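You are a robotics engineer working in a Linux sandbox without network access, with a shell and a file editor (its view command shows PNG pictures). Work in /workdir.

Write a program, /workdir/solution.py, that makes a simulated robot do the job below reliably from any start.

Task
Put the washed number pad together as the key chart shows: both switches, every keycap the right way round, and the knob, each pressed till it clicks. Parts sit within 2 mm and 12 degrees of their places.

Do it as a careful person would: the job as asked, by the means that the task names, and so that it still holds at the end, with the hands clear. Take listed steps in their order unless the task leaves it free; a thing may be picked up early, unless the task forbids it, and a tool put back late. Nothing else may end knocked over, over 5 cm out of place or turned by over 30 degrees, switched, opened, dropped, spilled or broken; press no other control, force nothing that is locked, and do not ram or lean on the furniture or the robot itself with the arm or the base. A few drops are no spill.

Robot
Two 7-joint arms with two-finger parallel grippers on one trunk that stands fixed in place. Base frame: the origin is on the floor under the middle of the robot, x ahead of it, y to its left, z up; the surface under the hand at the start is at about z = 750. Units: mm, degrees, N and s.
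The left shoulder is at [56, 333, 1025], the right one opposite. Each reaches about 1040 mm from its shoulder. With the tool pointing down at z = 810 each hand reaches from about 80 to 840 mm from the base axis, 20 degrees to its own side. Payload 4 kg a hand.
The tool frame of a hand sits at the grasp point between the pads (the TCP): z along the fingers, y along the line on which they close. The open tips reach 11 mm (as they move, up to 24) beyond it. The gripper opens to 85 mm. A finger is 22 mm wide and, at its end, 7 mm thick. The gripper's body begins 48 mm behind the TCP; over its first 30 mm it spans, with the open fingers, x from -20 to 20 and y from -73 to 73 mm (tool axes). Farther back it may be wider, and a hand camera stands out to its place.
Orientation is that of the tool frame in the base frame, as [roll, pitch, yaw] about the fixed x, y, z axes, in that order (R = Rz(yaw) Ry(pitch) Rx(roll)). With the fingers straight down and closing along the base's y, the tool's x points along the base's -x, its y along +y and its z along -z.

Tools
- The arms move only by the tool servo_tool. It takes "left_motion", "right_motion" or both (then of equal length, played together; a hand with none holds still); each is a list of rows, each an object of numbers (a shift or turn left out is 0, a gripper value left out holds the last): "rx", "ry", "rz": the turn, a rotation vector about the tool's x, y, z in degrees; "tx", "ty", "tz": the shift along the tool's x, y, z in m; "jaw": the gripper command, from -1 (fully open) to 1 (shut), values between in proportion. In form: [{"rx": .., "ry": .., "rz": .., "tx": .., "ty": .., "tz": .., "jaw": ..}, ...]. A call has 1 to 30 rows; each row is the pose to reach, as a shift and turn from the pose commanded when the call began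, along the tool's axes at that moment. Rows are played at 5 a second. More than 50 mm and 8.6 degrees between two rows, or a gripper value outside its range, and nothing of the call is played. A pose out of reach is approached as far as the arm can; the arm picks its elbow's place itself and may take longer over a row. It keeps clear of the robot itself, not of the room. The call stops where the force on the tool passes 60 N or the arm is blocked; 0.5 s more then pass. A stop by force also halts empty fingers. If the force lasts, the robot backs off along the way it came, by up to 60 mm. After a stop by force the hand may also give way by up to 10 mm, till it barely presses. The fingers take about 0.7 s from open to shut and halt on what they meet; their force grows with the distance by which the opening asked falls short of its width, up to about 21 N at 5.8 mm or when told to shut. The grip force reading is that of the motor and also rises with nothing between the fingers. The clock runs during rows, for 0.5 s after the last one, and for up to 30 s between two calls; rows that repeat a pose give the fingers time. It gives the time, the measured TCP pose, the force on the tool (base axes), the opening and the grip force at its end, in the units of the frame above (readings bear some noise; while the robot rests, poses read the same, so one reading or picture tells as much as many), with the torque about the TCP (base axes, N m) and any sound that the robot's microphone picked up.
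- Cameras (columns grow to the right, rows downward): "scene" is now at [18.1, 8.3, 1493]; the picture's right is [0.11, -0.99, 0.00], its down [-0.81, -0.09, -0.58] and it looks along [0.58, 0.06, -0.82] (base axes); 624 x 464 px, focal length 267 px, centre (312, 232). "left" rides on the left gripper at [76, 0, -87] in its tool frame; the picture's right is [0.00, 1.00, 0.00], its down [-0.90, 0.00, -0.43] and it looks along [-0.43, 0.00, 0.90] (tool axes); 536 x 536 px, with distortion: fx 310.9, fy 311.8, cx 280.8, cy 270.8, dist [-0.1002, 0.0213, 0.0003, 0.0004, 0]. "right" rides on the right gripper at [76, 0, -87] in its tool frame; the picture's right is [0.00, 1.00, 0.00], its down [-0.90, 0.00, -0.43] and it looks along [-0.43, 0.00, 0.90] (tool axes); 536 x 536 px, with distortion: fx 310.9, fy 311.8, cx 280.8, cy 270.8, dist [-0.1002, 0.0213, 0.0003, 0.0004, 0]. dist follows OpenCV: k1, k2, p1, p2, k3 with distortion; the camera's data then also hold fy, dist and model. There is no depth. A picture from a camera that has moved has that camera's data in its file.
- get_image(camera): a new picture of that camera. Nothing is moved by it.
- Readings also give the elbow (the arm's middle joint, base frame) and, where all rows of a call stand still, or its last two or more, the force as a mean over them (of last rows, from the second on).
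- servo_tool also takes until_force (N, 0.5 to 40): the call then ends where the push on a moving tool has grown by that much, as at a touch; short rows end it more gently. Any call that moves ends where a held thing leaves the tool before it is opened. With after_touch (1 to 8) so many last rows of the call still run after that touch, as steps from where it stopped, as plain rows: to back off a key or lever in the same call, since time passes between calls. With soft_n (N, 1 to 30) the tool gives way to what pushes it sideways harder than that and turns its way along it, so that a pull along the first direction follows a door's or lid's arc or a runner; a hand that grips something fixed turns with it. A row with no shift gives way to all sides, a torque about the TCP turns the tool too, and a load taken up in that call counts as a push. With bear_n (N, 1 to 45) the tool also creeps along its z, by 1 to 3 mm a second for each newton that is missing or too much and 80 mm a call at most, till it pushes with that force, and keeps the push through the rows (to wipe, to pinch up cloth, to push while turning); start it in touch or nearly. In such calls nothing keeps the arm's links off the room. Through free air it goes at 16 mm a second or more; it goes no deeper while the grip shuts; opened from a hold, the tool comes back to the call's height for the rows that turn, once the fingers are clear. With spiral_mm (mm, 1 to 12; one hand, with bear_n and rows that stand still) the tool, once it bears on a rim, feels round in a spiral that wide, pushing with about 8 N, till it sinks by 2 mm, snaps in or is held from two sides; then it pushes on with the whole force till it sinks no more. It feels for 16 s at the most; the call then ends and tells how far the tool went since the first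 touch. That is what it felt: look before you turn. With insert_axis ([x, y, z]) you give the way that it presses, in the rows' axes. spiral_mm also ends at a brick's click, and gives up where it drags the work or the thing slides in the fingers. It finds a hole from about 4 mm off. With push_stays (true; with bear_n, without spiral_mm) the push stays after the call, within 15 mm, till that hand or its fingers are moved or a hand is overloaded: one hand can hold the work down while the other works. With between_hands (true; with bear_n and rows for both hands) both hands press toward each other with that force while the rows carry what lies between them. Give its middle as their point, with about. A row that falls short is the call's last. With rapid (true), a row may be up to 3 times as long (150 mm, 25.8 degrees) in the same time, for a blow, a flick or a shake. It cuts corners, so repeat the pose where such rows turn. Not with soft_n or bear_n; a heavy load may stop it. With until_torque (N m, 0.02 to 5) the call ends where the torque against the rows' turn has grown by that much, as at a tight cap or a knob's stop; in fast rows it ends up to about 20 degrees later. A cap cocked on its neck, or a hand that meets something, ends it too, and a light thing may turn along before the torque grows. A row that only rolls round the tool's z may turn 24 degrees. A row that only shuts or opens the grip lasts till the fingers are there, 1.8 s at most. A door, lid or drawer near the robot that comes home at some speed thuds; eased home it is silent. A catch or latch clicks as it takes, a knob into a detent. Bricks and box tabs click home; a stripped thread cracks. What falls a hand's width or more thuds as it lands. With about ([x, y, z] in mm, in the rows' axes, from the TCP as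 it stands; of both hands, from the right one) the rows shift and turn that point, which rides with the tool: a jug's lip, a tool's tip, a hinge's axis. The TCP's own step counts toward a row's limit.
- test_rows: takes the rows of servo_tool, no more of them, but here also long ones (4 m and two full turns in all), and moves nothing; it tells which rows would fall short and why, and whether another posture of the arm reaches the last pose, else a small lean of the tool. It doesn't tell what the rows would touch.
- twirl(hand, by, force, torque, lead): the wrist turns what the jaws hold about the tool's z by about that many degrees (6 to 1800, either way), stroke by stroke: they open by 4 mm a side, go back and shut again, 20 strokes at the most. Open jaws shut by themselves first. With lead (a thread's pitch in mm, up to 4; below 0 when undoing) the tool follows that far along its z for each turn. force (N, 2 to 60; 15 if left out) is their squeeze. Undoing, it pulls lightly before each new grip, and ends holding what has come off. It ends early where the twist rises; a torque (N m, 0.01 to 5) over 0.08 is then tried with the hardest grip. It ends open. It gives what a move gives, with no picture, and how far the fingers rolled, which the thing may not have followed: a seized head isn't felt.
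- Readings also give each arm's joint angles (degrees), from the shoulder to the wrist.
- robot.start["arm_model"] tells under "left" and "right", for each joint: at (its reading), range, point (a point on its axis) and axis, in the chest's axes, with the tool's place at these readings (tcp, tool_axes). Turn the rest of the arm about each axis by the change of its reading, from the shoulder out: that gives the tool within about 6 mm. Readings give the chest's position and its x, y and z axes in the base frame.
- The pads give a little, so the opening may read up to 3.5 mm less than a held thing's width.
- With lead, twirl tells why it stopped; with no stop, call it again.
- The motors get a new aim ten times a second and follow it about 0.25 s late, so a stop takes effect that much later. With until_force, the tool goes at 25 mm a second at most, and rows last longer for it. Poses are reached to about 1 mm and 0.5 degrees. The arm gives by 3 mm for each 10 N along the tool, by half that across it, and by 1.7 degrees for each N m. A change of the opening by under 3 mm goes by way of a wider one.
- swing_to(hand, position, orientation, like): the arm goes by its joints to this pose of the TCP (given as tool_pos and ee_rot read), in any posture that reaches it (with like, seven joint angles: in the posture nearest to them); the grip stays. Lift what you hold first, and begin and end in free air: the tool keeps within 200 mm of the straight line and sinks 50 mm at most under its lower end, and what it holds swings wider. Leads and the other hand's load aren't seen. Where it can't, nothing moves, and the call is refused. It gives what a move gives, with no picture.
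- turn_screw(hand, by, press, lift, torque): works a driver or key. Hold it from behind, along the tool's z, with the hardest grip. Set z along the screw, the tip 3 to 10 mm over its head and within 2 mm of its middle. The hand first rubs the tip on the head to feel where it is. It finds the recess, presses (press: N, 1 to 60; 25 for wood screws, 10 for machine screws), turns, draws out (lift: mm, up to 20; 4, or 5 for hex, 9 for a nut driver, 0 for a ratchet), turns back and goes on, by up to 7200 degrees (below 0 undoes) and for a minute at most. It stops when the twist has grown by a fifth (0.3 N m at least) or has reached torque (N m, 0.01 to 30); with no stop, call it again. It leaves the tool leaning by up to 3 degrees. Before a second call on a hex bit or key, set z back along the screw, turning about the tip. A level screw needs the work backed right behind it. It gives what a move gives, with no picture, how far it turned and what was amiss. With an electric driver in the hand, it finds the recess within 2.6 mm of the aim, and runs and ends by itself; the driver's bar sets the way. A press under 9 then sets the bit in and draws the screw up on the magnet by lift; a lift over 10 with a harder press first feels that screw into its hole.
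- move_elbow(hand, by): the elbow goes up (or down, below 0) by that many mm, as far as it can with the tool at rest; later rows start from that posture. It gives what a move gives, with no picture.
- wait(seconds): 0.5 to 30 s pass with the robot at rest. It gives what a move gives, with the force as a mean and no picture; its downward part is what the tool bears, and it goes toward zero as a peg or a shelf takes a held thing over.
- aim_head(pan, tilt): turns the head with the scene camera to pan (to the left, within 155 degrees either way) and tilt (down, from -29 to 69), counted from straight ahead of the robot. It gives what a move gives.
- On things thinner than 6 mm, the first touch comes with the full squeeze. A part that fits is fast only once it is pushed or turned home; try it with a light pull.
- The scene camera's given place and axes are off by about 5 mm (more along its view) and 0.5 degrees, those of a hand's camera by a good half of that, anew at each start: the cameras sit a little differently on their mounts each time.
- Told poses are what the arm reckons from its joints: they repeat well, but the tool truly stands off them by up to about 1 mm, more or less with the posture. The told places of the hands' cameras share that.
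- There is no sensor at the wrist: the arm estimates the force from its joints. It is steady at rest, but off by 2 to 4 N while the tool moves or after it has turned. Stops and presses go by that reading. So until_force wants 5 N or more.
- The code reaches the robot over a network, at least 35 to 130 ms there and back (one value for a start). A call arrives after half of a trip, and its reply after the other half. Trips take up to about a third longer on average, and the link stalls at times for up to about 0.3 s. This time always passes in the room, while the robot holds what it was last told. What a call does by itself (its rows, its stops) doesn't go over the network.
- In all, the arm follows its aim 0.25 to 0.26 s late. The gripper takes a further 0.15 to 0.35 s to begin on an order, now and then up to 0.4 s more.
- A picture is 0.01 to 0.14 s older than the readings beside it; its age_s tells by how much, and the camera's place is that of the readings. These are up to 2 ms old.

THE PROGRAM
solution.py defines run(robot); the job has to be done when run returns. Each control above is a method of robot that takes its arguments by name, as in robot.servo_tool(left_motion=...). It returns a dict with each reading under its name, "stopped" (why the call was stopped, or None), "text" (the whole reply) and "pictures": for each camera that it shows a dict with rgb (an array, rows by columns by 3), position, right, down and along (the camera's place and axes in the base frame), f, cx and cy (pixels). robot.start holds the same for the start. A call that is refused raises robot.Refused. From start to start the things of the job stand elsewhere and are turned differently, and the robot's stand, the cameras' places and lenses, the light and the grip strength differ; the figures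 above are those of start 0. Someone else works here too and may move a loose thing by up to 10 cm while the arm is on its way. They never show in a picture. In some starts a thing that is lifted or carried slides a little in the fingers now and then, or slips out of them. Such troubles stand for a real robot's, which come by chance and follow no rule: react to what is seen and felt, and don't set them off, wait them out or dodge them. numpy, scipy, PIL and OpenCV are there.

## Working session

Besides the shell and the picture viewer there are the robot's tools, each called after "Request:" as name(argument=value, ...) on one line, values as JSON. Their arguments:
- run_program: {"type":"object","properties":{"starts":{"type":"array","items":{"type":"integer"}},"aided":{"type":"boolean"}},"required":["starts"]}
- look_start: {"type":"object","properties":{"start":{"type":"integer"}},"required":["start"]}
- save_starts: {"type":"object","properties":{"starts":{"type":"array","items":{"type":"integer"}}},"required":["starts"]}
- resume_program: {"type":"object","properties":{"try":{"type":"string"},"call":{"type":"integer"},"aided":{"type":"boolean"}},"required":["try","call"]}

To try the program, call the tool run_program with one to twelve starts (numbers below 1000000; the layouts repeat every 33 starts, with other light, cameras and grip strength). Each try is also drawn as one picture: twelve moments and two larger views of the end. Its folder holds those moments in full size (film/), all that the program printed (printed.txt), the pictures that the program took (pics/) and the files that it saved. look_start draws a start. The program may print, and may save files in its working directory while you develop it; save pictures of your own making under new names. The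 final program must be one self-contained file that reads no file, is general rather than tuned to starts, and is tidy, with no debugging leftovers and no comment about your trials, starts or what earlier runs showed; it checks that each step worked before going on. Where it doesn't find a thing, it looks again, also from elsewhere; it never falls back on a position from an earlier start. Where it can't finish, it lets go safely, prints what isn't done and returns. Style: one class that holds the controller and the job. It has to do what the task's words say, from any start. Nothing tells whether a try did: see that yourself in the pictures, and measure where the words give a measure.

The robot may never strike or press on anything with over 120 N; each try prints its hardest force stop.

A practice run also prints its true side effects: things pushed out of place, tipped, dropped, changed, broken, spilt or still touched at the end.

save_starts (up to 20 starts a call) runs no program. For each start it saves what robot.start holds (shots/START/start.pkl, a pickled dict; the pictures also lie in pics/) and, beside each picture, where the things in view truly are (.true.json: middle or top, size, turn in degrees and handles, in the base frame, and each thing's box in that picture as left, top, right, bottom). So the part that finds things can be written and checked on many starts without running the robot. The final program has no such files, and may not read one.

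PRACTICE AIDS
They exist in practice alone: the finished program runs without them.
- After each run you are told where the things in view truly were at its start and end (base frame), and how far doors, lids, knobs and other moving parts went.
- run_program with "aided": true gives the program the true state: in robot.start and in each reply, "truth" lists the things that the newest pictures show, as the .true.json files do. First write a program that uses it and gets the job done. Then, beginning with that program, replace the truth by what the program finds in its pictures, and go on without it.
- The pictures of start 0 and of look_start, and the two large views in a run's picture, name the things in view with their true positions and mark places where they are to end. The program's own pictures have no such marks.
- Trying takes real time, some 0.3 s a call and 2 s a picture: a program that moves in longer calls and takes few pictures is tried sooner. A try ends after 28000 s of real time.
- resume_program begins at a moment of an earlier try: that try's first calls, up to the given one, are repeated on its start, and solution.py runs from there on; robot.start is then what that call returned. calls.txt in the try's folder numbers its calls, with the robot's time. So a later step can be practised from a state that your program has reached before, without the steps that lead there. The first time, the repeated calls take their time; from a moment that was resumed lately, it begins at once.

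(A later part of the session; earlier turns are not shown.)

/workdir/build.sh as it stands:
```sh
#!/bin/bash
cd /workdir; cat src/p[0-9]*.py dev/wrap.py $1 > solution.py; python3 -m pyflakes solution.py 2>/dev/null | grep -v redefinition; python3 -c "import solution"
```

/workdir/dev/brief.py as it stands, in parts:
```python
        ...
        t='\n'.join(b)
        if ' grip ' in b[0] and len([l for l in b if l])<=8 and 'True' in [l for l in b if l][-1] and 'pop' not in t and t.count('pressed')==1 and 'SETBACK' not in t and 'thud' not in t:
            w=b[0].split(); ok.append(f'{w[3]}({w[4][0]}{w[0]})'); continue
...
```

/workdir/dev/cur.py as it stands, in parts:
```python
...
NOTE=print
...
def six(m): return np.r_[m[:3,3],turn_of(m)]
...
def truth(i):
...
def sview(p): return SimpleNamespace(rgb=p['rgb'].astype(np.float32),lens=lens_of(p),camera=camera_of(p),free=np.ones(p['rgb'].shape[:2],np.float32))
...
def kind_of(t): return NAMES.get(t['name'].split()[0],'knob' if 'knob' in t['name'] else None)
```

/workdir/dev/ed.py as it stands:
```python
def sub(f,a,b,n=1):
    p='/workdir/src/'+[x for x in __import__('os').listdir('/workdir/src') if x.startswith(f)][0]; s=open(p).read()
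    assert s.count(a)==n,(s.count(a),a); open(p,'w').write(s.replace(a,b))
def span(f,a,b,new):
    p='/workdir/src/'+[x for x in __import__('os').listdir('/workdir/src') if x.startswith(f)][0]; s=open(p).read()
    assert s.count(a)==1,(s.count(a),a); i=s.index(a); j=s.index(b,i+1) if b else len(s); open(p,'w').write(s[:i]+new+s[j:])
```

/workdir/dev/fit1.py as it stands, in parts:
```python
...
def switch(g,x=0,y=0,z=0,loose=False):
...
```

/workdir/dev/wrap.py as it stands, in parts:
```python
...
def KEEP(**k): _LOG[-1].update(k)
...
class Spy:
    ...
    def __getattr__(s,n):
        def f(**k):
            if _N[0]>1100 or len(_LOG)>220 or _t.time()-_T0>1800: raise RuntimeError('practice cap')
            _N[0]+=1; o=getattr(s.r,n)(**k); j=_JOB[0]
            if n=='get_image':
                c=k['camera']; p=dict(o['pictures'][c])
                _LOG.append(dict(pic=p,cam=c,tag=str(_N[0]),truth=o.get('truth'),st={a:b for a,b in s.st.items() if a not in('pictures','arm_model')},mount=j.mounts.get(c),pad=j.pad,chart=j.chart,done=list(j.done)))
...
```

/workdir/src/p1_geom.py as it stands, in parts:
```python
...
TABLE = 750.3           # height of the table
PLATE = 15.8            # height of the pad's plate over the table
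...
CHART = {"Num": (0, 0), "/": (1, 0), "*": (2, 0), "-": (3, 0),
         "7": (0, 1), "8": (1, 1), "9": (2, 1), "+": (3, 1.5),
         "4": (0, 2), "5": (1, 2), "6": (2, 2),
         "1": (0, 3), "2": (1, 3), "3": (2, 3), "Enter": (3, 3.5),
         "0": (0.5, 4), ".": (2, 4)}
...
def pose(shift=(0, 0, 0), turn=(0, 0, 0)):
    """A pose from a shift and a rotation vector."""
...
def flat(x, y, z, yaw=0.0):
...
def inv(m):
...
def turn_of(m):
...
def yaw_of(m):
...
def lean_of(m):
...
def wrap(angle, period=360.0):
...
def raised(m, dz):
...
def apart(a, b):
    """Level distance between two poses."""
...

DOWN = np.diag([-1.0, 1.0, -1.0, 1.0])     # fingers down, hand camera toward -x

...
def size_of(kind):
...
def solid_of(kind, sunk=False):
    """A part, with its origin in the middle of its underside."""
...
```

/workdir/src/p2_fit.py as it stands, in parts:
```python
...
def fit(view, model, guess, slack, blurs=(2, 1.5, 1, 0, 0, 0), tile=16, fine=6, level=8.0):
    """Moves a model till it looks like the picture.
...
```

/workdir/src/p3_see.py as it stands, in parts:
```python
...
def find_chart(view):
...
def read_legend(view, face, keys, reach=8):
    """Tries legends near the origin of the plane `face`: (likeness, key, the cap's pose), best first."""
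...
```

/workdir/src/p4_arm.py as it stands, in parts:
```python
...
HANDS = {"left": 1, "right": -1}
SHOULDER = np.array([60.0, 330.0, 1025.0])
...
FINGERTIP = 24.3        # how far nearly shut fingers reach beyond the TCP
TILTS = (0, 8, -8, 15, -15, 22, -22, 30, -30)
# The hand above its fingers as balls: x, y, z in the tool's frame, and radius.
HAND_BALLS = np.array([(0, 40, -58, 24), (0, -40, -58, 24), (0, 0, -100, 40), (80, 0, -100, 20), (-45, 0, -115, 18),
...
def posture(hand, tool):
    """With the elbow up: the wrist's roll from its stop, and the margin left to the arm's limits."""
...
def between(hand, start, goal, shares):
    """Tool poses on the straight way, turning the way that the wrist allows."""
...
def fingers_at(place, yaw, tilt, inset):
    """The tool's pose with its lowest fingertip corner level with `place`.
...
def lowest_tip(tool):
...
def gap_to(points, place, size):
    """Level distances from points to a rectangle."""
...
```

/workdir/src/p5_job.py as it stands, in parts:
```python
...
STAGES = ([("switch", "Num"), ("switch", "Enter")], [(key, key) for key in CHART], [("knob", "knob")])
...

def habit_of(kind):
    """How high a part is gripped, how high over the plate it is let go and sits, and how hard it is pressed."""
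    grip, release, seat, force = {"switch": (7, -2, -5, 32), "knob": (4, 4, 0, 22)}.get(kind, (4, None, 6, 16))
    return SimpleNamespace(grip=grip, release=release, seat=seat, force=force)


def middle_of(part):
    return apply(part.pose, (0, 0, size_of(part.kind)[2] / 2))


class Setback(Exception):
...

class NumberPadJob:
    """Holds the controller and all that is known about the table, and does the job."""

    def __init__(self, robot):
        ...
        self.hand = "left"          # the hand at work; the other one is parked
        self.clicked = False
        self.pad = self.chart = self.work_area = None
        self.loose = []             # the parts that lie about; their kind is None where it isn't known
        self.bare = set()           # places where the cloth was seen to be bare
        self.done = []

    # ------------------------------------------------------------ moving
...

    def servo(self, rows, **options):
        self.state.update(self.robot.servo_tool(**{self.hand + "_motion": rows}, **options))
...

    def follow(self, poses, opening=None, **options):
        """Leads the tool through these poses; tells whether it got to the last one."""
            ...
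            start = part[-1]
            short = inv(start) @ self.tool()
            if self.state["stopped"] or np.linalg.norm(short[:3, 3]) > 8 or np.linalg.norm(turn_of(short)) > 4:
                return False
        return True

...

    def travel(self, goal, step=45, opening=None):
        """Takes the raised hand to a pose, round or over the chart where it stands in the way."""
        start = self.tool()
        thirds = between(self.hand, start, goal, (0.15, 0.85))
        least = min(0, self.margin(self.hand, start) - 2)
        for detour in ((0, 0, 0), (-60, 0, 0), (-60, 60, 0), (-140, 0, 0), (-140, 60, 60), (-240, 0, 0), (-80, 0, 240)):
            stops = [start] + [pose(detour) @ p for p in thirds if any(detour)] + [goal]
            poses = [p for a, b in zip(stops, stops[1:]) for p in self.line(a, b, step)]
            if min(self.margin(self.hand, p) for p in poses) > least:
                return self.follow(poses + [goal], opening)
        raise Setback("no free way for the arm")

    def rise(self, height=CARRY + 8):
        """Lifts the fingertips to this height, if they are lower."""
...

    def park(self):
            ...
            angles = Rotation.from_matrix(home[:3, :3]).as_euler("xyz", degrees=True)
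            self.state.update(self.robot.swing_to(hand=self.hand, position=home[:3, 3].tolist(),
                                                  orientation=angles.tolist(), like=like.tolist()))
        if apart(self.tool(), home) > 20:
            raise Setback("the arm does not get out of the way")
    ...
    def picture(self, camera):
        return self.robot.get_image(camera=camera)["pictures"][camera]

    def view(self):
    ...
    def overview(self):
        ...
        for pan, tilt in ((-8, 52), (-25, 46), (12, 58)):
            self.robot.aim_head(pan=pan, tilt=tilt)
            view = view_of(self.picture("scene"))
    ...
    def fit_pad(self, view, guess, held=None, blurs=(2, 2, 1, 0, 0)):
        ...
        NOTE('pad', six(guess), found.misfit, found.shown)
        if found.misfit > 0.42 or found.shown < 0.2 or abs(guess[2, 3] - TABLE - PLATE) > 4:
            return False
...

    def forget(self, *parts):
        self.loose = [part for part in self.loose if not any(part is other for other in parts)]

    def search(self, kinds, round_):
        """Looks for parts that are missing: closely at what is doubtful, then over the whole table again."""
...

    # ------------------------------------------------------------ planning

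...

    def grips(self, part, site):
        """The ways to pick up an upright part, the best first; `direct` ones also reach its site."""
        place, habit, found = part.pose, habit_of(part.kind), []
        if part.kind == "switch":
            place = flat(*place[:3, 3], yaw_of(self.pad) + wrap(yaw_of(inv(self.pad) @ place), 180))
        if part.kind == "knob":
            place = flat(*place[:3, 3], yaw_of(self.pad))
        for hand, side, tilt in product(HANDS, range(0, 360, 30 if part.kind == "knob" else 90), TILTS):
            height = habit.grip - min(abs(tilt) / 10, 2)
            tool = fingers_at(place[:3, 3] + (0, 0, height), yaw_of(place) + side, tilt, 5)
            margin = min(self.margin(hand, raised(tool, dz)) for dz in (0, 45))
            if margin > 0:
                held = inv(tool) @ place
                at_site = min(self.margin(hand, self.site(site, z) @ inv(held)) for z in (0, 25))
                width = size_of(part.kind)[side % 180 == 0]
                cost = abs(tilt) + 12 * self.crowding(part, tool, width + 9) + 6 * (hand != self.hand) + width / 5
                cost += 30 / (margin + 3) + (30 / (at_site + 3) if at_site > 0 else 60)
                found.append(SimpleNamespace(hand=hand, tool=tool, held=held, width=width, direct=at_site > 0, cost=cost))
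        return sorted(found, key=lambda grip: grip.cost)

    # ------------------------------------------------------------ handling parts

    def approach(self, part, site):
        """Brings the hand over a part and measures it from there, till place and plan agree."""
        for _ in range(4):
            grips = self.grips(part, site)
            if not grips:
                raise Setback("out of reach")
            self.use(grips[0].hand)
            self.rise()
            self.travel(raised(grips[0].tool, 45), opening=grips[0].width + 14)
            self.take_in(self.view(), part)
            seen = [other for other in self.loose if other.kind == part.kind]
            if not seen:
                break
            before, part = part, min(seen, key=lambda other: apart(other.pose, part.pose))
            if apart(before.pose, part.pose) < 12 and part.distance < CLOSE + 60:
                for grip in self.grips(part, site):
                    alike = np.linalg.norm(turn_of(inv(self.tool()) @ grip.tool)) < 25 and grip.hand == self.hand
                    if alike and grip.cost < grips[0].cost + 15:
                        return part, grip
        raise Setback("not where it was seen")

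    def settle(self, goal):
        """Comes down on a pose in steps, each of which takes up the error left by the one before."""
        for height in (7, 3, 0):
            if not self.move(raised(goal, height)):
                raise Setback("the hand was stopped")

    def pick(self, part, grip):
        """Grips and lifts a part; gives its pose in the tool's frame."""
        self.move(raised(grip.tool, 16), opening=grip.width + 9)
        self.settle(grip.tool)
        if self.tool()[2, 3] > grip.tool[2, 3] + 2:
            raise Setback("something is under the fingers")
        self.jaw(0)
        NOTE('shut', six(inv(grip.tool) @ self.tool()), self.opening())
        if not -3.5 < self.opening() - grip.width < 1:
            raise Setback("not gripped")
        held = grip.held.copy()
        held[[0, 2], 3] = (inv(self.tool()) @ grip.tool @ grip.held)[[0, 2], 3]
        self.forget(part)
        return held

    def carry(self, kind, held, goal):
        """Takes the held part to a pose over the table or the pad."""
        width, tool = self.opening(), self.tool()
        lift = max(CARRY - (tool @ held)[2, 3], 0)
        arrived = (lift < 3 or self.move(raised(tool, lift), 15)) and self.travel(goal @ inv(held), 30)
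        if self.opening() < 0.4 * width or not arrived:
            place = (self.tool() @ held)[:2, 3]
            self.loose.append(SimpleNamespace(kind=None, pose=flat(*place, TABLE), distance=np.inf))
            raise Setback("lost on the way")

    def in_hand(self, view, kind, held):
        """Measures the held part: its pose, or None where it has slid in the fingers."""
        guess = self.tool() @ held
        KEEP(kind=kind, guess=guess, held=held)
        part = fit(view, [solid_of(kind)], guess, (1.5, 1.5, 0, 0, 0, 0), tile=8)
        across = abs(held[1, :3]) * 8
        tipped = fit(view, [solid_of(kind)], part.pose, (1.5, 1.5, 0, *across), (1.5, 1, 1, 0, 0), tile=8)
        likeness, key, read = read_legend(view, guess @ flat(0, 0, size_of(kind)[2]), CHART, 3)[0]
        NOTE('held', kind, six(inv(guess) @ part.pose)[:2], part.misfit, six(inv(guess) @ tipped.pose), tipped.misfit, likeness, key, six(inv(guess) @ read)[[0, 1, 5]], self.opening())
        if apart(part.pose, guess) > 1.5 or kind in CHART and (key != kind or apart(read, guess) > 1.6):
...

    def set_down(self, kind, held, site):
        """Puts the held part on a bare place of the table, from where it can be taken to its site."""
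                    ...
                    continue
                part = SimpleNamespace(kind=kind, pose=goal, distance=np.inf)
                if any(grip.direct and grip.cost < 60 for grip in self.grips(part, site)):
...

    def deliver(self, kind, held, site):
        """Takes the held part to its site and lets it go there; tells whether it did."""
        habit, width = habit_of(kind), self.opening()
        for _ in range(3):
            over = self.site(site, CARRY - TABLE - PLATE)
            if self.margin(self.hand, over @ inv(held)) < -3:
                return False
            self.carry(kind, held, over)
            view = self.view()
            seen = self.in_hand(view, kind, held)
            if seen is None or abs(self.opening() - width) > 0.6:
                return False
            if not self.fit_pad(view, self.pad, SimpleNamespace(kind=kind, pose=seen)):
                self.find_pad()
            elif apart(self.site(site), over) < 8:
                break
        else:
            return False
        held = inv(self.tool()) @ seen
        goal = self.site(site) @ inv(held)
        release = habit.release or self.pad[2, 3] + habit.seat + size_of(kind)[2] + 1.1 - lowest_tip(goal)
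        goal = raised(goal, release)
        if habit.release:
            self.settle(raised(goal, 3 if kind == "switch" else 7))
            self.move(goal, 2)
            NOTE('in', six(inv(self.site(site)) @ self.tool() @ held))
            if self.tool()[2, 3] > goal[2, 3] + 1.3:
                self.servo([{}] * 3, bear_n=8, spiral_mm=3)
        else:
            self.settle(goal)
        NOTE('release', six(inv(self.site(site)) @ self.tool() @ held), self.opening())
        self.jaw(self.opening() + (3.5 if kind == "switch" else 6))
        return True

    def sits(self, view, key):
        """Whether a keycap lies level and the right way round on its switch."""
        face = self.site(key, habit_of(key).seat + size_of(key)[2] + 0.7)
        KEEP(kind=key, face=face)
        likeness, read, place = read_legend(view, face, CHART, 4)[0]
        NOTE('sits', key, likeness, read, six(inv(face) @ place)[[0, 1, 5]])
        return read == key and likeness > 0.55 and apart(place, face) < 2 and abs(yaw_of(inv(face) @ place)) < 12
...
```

View /workdir/v/a.png

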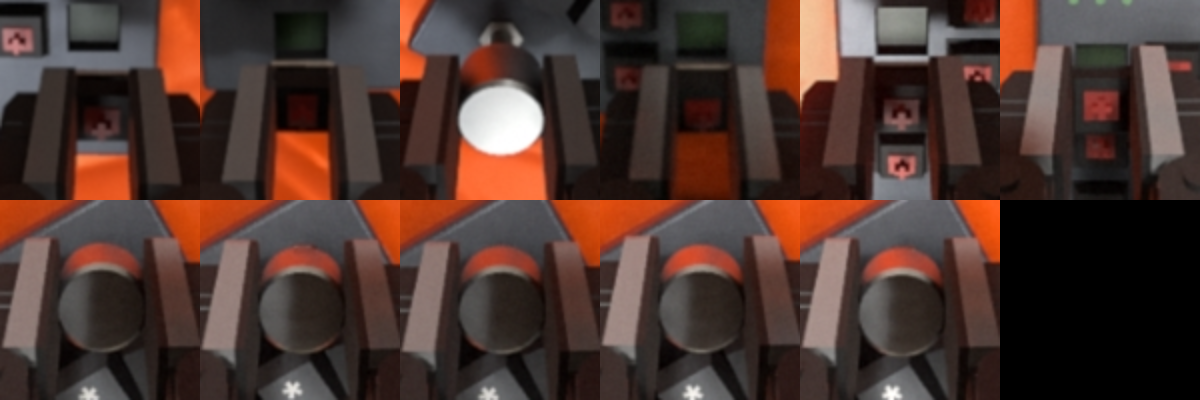

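```bash
cd /workdir/dev; cat > e3.py <<'E'
from ed import *
span('p5','def habit_of(kind):','def middle_of','''def habit_of(kind):
    """How high a part is gripped, how high over the plate it is let go and sits, and how hard it is pressed."""
    grip, release, seat, force = {"switch": (7, -2, -5, 22), "knob": (4, 4, 0, 20)}.get(kind, (4, None, 6, 15))
    return SimpleNamespace(grip=grip, release=release, seat=seat, force=force)


''')
sub('p5','''        self.clicked = False
        self.pad =''','''        self.snaps = self.pops = 0  # how often a part was heard to click home, and to come loose
        self.popped_at = None
        self.pad =''')
sub('p5','''        self.done = []
''','''        self.failed_grips = []
        self.last_seen = {}
        self.done = []
''')
span('p5','    def servo(self','    def follow','''    def call(self, control, **arguments):
        """Works a control of the robot, and listens for clicks."""
        self.state.update(getattr(self.robot, control)(**arguments))
        heard = " ".join(line for line in self.state["text"].splitlines() if line.startswith("heard"))
        self.snaps += heard.count("snap")
        self.pops += heard.count("pop")
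        if "pop" in heard:
            self.popped_at = self.tool() @ flat(0, 0, FINGERTIP)

    def servo(self, rows, **options):
        self.call("servo_tool", **{self.hand + "_motion": rows}, **options)

''')
sub('p5','''            self.state.update(self.robot.swing_to(hand=self.hand, position=home[:3, 3].tolist(),
                                                  orientation=angles.tolist(), like=like.tolist()))
''','''            self.call("swing_to", hand=self.hand, position=home[:3, 3].tolist(), orientation=angles.tolist(),
                      like=like.tolist())
''')
sub('p5','''        return self.robot.get_image(camera=camera)["pictures"][camera]
''','''        self.call("get_image", camera=camera)
        return self.state["pictures"][camera]
''')
sub('p5','self.robot.aim_head(pan=pan, tilt=tilt)','self.call("aim_head", pan=pan, tilt=tilt)')
span('p5','    def travel(self','    def rise','''    def travel(self, goal, step=45, opening=None):
        """Takes the raised hand to a pose, round or over the chart where it stands in the way."""
        start = self.tool()
        least = min(0, self.margin(self.hand, start) - 3)
        for detour, shares in product(DETOURS, ((0.15, 0.85), (0, 1))):
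            corners = [pose(detour) @ p for p in between(self.hand, start, goal, shares) if any(detour)]
            poses = [p for a, b in zip([start] + corners, corners + [goal]) for p in self.line(a, b, step)]
            if min(self.margin(self.hand, p) for p in poses[:-1] + [start]) > min(least, self.margin(self.hand, goal) - 3):
                return self.follow(poses + [goal], opening)
        raise Setback("no free way for the arm")

''')
sub('p4','''TILTS = (0, 8, -8, 15, -15, 22, -22, 30, -30)
''','''TILTS = (0, 8, -8, 15, -15, 22, -22, 30, -30, -37, -44)
DETOURS = ((0, 0, 0), (-60, 0, 0), (-60, 60, 0), (-140, 0, 0), (-140, 60, 60), (-240, 0, 0), (-80, 0, 240), (0, 0, 280))
''')
sub('p5','found.shown < 0.2 or','found.shown < 0.15 or')
span('p5','    def search(self','    # ------------------------------------------------------------ planning','''    def search(self, kind, round_):
        """Looks for a missing part: round where it was last seen, then all over the table."""
        def doubtful(part):
            due = sum(step[0] == part.kind and step not in self.done for stage in STAGES for step in stage)
            near = cv2.pointPolygonTest(self.work_area, part.pose[:2, 3].tolist(), True) > -110
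            return near and part.distance > CLOSE and sum(other.kind == part.kind for other in self.loose) > due

        last = self.last_seen.get(kind, self.pad)
        places = [pose((x, y, 0)) @ self.pad for y in (-330, -110, 110, 330) for x in (-110, 110)]
        for place in [last] + sorted(places, key=lambda p: apart(p, last)):
            if self.aim((*place[:2, 3], TABLE), 290, facing=180 + 60 * round_, opening=85):
                self.take_in(self.view())
            for part in sorted(filter(doubtful, self.loose), key=lambda p: apart(p.pose, place))[:2] + [None]:
                if any(other.kind == kind for other in self.loose):
                    return
                if part and self.aim(part.pose[:3, 3], 200, opening=85):
                    self.take_in(self.view(), part)
        raise Setback("not found")

''')
sub('p5','''    def forget(self, *parts):
''','''    def forget(self, *parts):
        self.last_seen.update((part.kind, part.pose) for part in parts)
''')
span('p5','    def grips(self','    # ------------------------------------------------------------ handling','''    def grips(self, part, site):
        """The ways to pick up an upright part, the best first; `direct` ones also reach its site."""
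        place, habit, found = part.pose, habit_of(part.kind), []
        for hand, side, tilt in product(HANDS, range(0, 360, 30 if part.kind == "knob" else 90), TILTS):
            height = habit.grip - min(abs(tilt) / 10, 2)
            tool = fingers_at(place[:3, 3] + (0, 0, height), yaw_of(place) + side, tilt, 5)
            margin = min(self.margin(hand, raised(tool, dz)) for dz in (0, 45))
            if margin < 0:
                continue
            width = size_of(part.kind)[side % 180 == 0]
            cost = abs(tilt) + 12 * self.crowding(part, tool, width + 9) + 6 * (hand != self.hand) + width / 5
            cost += 30 / (margin + 3) + 20 * sum(alike(tool, failed, 15, 20) for failed in self.failed_grips)
            for yaw in {"switch": (0, 180), "knob": (side - 90, side + 90)}.get(part.kind, [0]):
                held = inv(tool) @ place @ flat(0, 0, 0, yaw)
                at_site = min(self.margin(hand, self.site(site, z) @ inv(held)) for z in (0, 25))
                turn = abs(posture(hand, self.site(site) @ inv(held))[0] - posture(hand, tool)[0])
                found.append(SimpleNamespace(hand=hand, tool=tool, held=held, width=width, direct=at_site > 0,
                                             cost=cost + turn / 100 + (30 / (at_site + 3) if at_site > 0 else 60)))
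        return sorted(found, key=lambda grip: grip.cost)

''')
sub('p1','''DOWN = np.diag''','''def alike(a, b, distance, angle):
    return np.linalg.norm((a - b)[:3, 3]) < distance and np.linalg.norm(turn_of(inv(a) @ b)) < angle


DOWN = np.diag''')
sub('p5','''            short = inv(start) @ self.tool()
            if self.state["stopped"] or np.linalg.norm(short[:3, 3]) > 8 or np.linalg.norm(turn_of(short)) > 4:
''','''            if self.state["stopped"] or not alike(start, self.tool(), 8, 4):
''')
span('p5','    def approach(self','    def settle','''    def approach(self, part, site):
        """Brings the hand over a part and measures it from there, till place and plan agree."""
        for _ in range(4):
            grips = self.grips(part, site)
            if not grips:
                self.forget(part)
                raise Setback("out of reach")
            self.use(grips[0].hand)
            self.rise()
            self.travel(raised(grips[0].tool, 45), opening=grips[0].width + 14)
            self.take_in(self.view(), part)
            seen = [other for other in self.loose if other.kind == part.kind]
            if not seen:
                break
            before, part = part, min(seen, key=lambda other: apart(other.pose, part.pose))
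            if apart(before.pose, part.pose) < 12 and part.distance < CLOSE + 90:
                for grip in self.grips(part, site):
                    if grip.hand == self.hand and alike(self.tool(), grip.tool, 70, 25) and grip.cost < grips[0].cost + 15:
                        return part, grip
        self.failed_grips.append(grips[0].tool)
        raise Setback("not where it was seen")

''')
span('p5','    def settle(self','    def set_down','''    def settle(self, goal):
        """Comes down on a pose in steps, each of which takes up the error left by the one before."""
        for height in (7, 3, 0):
            if not self.move(raised(goal, height)) or self.state[self.hand + "_wrist_force"][2] > 8:
                raise Setback("something is in the way")

    def pick(self, part, grip):
        """Grips a part; gives its pose in the tool's frame."""
        self.failed_grips.append(grip.tool)
        self.move(raised(grip.tool, 16), opening=grip.width + 9)
        self.settle(grip.tool)
        if self.tool()[2, 3] > grip.tool[2, 3] + 2:
            raise Setback("something is under the fingers")
        self.jaw(0)
        NOTE('shut', six(inv(grip.tool) @ self.tool()), self.opening())
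        if not -4 < self.opening() - grip.width < 1:
            raise Setback("not gripped")
        self.failed_grips.pop()
        held = grip.held.copy()
        held[[0, 2], 3] = (inv(self.tool()) @ grip.tool @ grip.held)[[0, 2], 3]
        self.forget(part)
        return held

    def carry(self, kind, held, goal):
        """Takes the held part to a pose over the table or the pad."""
        lift = max(CARRY - (self.tool() @ held)[2, 3], 0)
        arrived = (lift < 3 or self.move(raised(self.tool(), lift), 15)) and self.travel(goal @ inv(held), 30)
        self.last_seen[kind] = self.tool() @ held
        if self.opening() < 5 or not arrived:
            raise Setback("lost on the way")

    def in_hand(self, view, kind, held):
        """Measures the held part: its pose, or None where it has slid in the fingers."""
        guess = self.tool() @ held
        KEEP(kind=kind, guess=guess, held=held)
        along = np.cross(self.tool()[:3, 1], (0, 0, 1))
        fits = [fit(view, [solid_of(kind)], pose(along * slid) @ guess, (1.5, 1.5, 0, 0, 0, 0), tile=8)
                for slid in ([0] if kind in CHART else range(-8, 9, 2))]
        part = min(fits, key=lambda f: f.misfit + 0.1 * (apart(f.pose, guess) > 1.5))
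        likeness, key, read = read_legend(view, guess @ flat(0, 0, size_of(kind)[2]), CHART, 3)[0]
        NOTE('held', kind, six(inv(guess) @ part.pose)[:2], part.misfit, likeness, key, six(inv(guess) @ read)[[0, 1, 5]], self.opening())
        if apart(part.pose, guess) > 1.7 or kind in CHART and (key != kind or apart(read, guess) > 1.9):
            return None
        return part.pose

''')
span('p5','    def deliver(self',None,'''    def deliver(self, kind, held, site):
        """Takes the held part to its site and lets it go there; tells whether it did."""
        habit, width, just_found = habit_of(kind), self.opening(), False
        for _ in range(3):
            over = self.site(site, CARRY - TABLE - PLATE)
            if self.margin(self.hand, over @ inv(held)) < -3:
                return False
            self.carry(kind, held, over)
            view = self.view()
            seen = self.in_hand(view, kind, held)
            if seen is None or abs(self.opening() - width) > 0.9:
                return False
            if not self.fit_pad(view, self.pad, SimpleNamespace(kind=kind, pose=seen)) and not just_found:
                self.find_pad()
                just_found = True
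            elif apart(self.site(site), over) < 8:
                break
        else:
            return False
        held = inv(self.tool()) @ seen
        goal = self.site(site) @ inv(held)
        release = habit.release or self.pad[2, 3] + habit.seat + size_of(kind)[2] + 1.1 - lowest_tip(goal)
        goal = raised(goal, release)
        if habit.release:
            self.settle(raised(goal, 3 if kind == "switch" else 7))
            self.move(goal, 2)
            NOTE('in', six(inv(self.site(site)) @ self.tool() @ held))
            if self.tool()[2, 3] > goal[2, 3] + 1.3:
                self.servo([{}] * 3, bear_n=8, spiral_mm=3)
        else:
            self.settle(goal)
            if self.in_hand(self.view(), kind, held) is None:
                return False
        NOTE('release', six(inv(self.site(site)) @ self.tool() @ held), self.opening())
        self.jaw(self.opening() + (3.5 if kind == "switch" else 6))
        return True

    def sits(self, view, key):
        """Whether a keycap lies level and the right way round on its switch."""
        face = self.site(key, habit_of(key).seat + size_of(key)[2] + 0.7)
        KEEP(kind=key, face=face)
        likeness, read, place = read_legend(view, face, CHART, 4)[0]
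        NOTE('sits', key, likeness, read, six(inv(face) @ place)[[0, 1, 5]])
        return read == key and likeness > 0.55 and apart(place, face) < 2 and abs(yaw_of(inv(face) @ place)) < 12

    def press(self, kind, site, force):
        """Presses on the middle of a part with the shut fingers."""
        top, options = self.site(site, habit_of(kind).seat + size_of(kind)[2]), []
        for hand, side, tilt in product(HANDS, range(0, 360, 90), (0, 12, -12, 18, -18, 25, -25, -32)):
            tool = fingers_at(top[:3, 3], yaw_of(top) + side, tilt, 9.5)
            if min(self.margin(hand, raised(tool, dz)) for dz in (0, 20)) > 0:
                turn = np.linalg.norm(turn_of(inv(self.tool()) @ tool))
                options.append((abs(tilt) + turn / 8 + 40 * (hand != self.hand), hand, tool))
        if not options:
            raise Setback("out of reach")
        _, hand, tool = min(options, key=lambda o: o[0])
        self.use(hand)
        # The arm gives way outward under a load, so it pushes a little toward its shoulder.
        inward = (SHOULDER * (1, HANDS[hand], 1) - tool[:3, 3]) * (1, 1, 0)
        way = 0.22 * inward / np.linalg.norm(inward) + (0, 0, -0.975)
        clear = self.pad[2, 3] + 25
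        self.rise(clear if alike(self.tool(), tool, 45, 20) else CARRY + 8)
        self.travel(raised(tool, clear - lowest_tip(tool)), 20, opening=0)
        self.move(pose(-way * (3.5 if kind in CHART else 6)) @ tool)
        if self.opening() > 3:
            self.jaw(0)
        start = self.tool()
        self.servo([{}] * 8, bear_n=force, insert_axis=(way @ start[:3, :3]).tolist())
        NOTE('pressed', kind, force, (self.tool() - tool)[:3, 3], self.state[self.hand + "_wrist_force"], self.snaps, self.pops)
        back = -way @ start[:3, :3] * (0.8 * force + 9) / 1000
        self.servo([dict(zip(("tx", "ty", "tz"), (back * share).tolist())) for share in (0.5, 1)])

    def click_home(self, kind, site):
        for extra in (0, 6, 12):
            snaps = self.snaps
            if self.snaps - self.pops <= len(self.done):
                self.press(kind, site, habit_of(kind).force + extra)
            if self.snaps > snaps or self.snaps - self.pops > len(self.done):
                self.done.append((kind, site))
                return
        raise Setback("no click")

    def secure(self):
        """Where seated parts were heard to come loose, presses round that place till as many have clicked again."""
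        def remoteness(step):
            distance = gap_to(self.popped_at[:3, 3], self.site(step[1]), size_of(step[0]))
            return (distance if distance > 0 else 16) + 40 * pressed.count(step)

        topmost, pressed = {site: (kind, site) for kind, site in self.done}.values(), []
        for _ in range(45):
            if self.snaps - self.pops >= len(self.done):
                return
            step, pops = min(topmost, key=remoteness), self.pops
            self.press(*step, habit_of(step[0]).force + 7 * min(pressed.count(step), 2))
            pressed = pressed + [step] if pops == self.pops else []
        raise Failure("a part has come loose and does not click again")

    def mount_part(self, part, site):
        """One go at a step: it ends with the part seated, or put down where it is easier to take."""
        part, grip = self.approach(part, site)
        NOTE('grip', part.kind, grip.hand, six(grip.tool @ DOWN), grip.direct, grip.cost, part.misfit)
        held = self.pick(part, grip)
        if not (grip.direct and self.deliver(part.kind, held, site)):
            self.set_down(part.kind, held, site)
            return
        if part.kind in CHART and not self.sits(self.view(), part.kind):
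            raise Setback("it fell beside its switch")
        self.click_home(part.kind, site)

    def let_go(self):
        """Opens the fingers and lifts them clear."""
        if 5 < self.opening() < 60:
            self.jaw(self.opening() + 6)
        self.rise()

    def do_stage(self, steps):
        tries = dict.fromkeys(steps, 0)
        while (todo := [step for step in steps if step not in self.done]) or self.snaps - self.pops < len(self.done):
            options = [(min([grip.cost for grip in self.grips(part, site)] + [500]) + 20 * part.misfit, part, (kind, site))
                       for kind, site in todo for part in self.loose if part.kind == kind]
            _, part, step = min(options, key=lambda o: o[0], default=(0, None, (todo or steps)[0]))
            tries[step] += 1 if part else 4
            if tries[step] > 10:
                raise Failure(f"no success with the {step[0]}")
            try:
                self.secure()
                if part:
                    self.mount_part(part, step[1])
                elif todo:
                    self.search(step[0], tries[step] // 8)
            except (Setback, self.robot.Refused) as setback:
                NOTE('SETBACK', setback)
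                self.let_go()

    def run(self):
        try:
            self.get_bearings()
            for steps in STAGES:
                self.do_stage(steps)
        except (Setback, Failure) as reason:
            print("Stopped:", reason)
        self.let_go()
        self.park()
        missing = [step for steps in STAGES for step in steps if step not in self.done]
        print("Not done:", missing)


def run(robot):
    NumberPadJob(robot).run()
''')
sub('p5','''class NumberPadJob:''','''class Failure(Exception):
    """The job cannot be finished."""


class NumberPadJob:''')
sub('p5','part = SimpleNamespace(kind=kind, pose=goal, distance=np.inf)','part = SimpleNamespace(kind=kind, pose=goal, distance=np.inf, misfit=0)')
E
python3 e3.py; cd ..; ./build.sh; cd dev; cat > t27.py <<'E'
from cur import *
worst=[]
for s in range(33):
    T=truth(s); job=NumberPadJob(SimpleNamespace(start={}))
    p=[t for t in T if t['name']=='number pad'][0]; job.pad=flat(*p['centre'][:2],TABLE+PLATE,p['yaw'])
    job.chart=find_chart(sview(start(s)['pictures']['scene']))
    job.loose=[SimpleNamespace(kind=kind_of(t),pose=flat(*t['centre'][:2],TABLE,t['yaw'])) for t in T if kind_of(t)]
    o=[]; t0=time.time()
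    for q in job.loose:
        g=job.grips(q,'Num' if q.kind=='switch' else q.kind)
        if not g or g[0].cost>35: o.append((q.kind,*q.pose[:2,3].astype(int).tolist(),g and (round(g[0].cost),round(lean_of(g[0].tool@DOWN)),int(g[0].direct))))
    if o: print(s,p['centre'][:2],job.chart is not None,o)
print(time.time()-t0)
E
python3 t27.py
```

```text
1 [670.0, -50.0] False [('/', 758, 239, (69, 0, 0))]
6 [660.0, 44.0] False [('5', 725, -78, (80, 8, 0))]
8 [565.0, -137.0] True [('+', 540, -292, (36, 15, 1))]
9 [725.0, -47.0] False [('-', 843, -52, (39, 22, 1))]
14 [719.0, 54.0] False [('Num', 797, 201, (77, 8, 0)), ('5', 884, 85, (103, 37, 0))]
16 [556.0, -14.0] True [('5', 615, -147, (41, 22, 1))]
17 [697.0, -95.0] True [('/', 713, 27, (74, 8, 0))]
18 [607.0, 6.0] True [('Num', 786, 53, (38, 30, 1))]
19 [622.0, -56.0] True [('Num', 791, -23, (89, 22, 0)), ('9', 591, -199, (36, 22, 1))]
23 [737.0, -58.0] False [('Num', 737, 120, (72, 0, 0)), ('-', 809, 66, (88, 22, 0))]
24 [720.0, 0.0] False [('Num', 740, 133, (71, 0, 0))]
25 [694.0, 2.0] True [('Num', 741, 98, (74, 8, 0)), ('5', 741, -121, (36, 30, 1))]
26 [739.0, -140.0] False [('Num', 783, -39, (38, 30, 1))]
28 [715.0, 52.0] True [('5', 738, -71, (88, 15, 0))]
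29 [691.0, -99.0] False [('3', 764, 131, (66, 44, 1))]
32 [574.0, 9.0] True [('1', 658, -127, (37, 22, 1))]
0.5762701034545898
```

```bash
cd /workdir/dev; cat > e4.py <<'E'
from ed import *
span('p5','    def click_home(self','    def secure','')
sub('p5','''        held = self.pick(part, grip)
''','''        held, snaps = self.pick(part, grip), self.snaps
''')
sub('p5','''        self.click_home(part.kind, site)
''','''        for extra in (0, 6, 12):
            if self.snaps == snaps:
                self.press(part.kind, site, habit_of(part.kind).force + extra)
        if self.snaps == snaps:
            raise Setback("no click")
        self.done.append((part.kind, site))
''')
E
python3 e4.py; sed -i 's/_N\[0\]>1100 or len(_LOG)>220 or _t.time()-_T0>1800/_N[0]>900 or len(_LOG)>170 or _t.time()-_T0>2000/' wrap.py
python3 - <<'E'
s=open('/workdir/dev/wrap.py').read()
s=s.replace("c=k['camera']; p=dict(o['pictures'][c])","c=k['camera']; p=dict(o['pictures'][c]); p['rgb']=cv2.imencode('.png',p['rgb'])[1] if 0 else p['rgb']\n                if 'heard' in o['text']: NOTE('   > pic',o['text'][-200:])")
open('/workdir/dev/wrap.py','w').write(s)
s=open('/workdir/dev/brief.py').read()
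s=s.replace("len([l for l in b if l])<=8 and 'True' in [l for l in b if l][-1] and","len([l for l in b if l])<=10 and 'snap' in t and 'stopped' not in t and 'Trace' not in t and")
open('/workdir/dev/brief.py','w').write(s)
E
cd ..; ./build.sh; df -h /workdir | tail -1
```

```text
/dev/vda        252G  2.9G   79G   4% /
```

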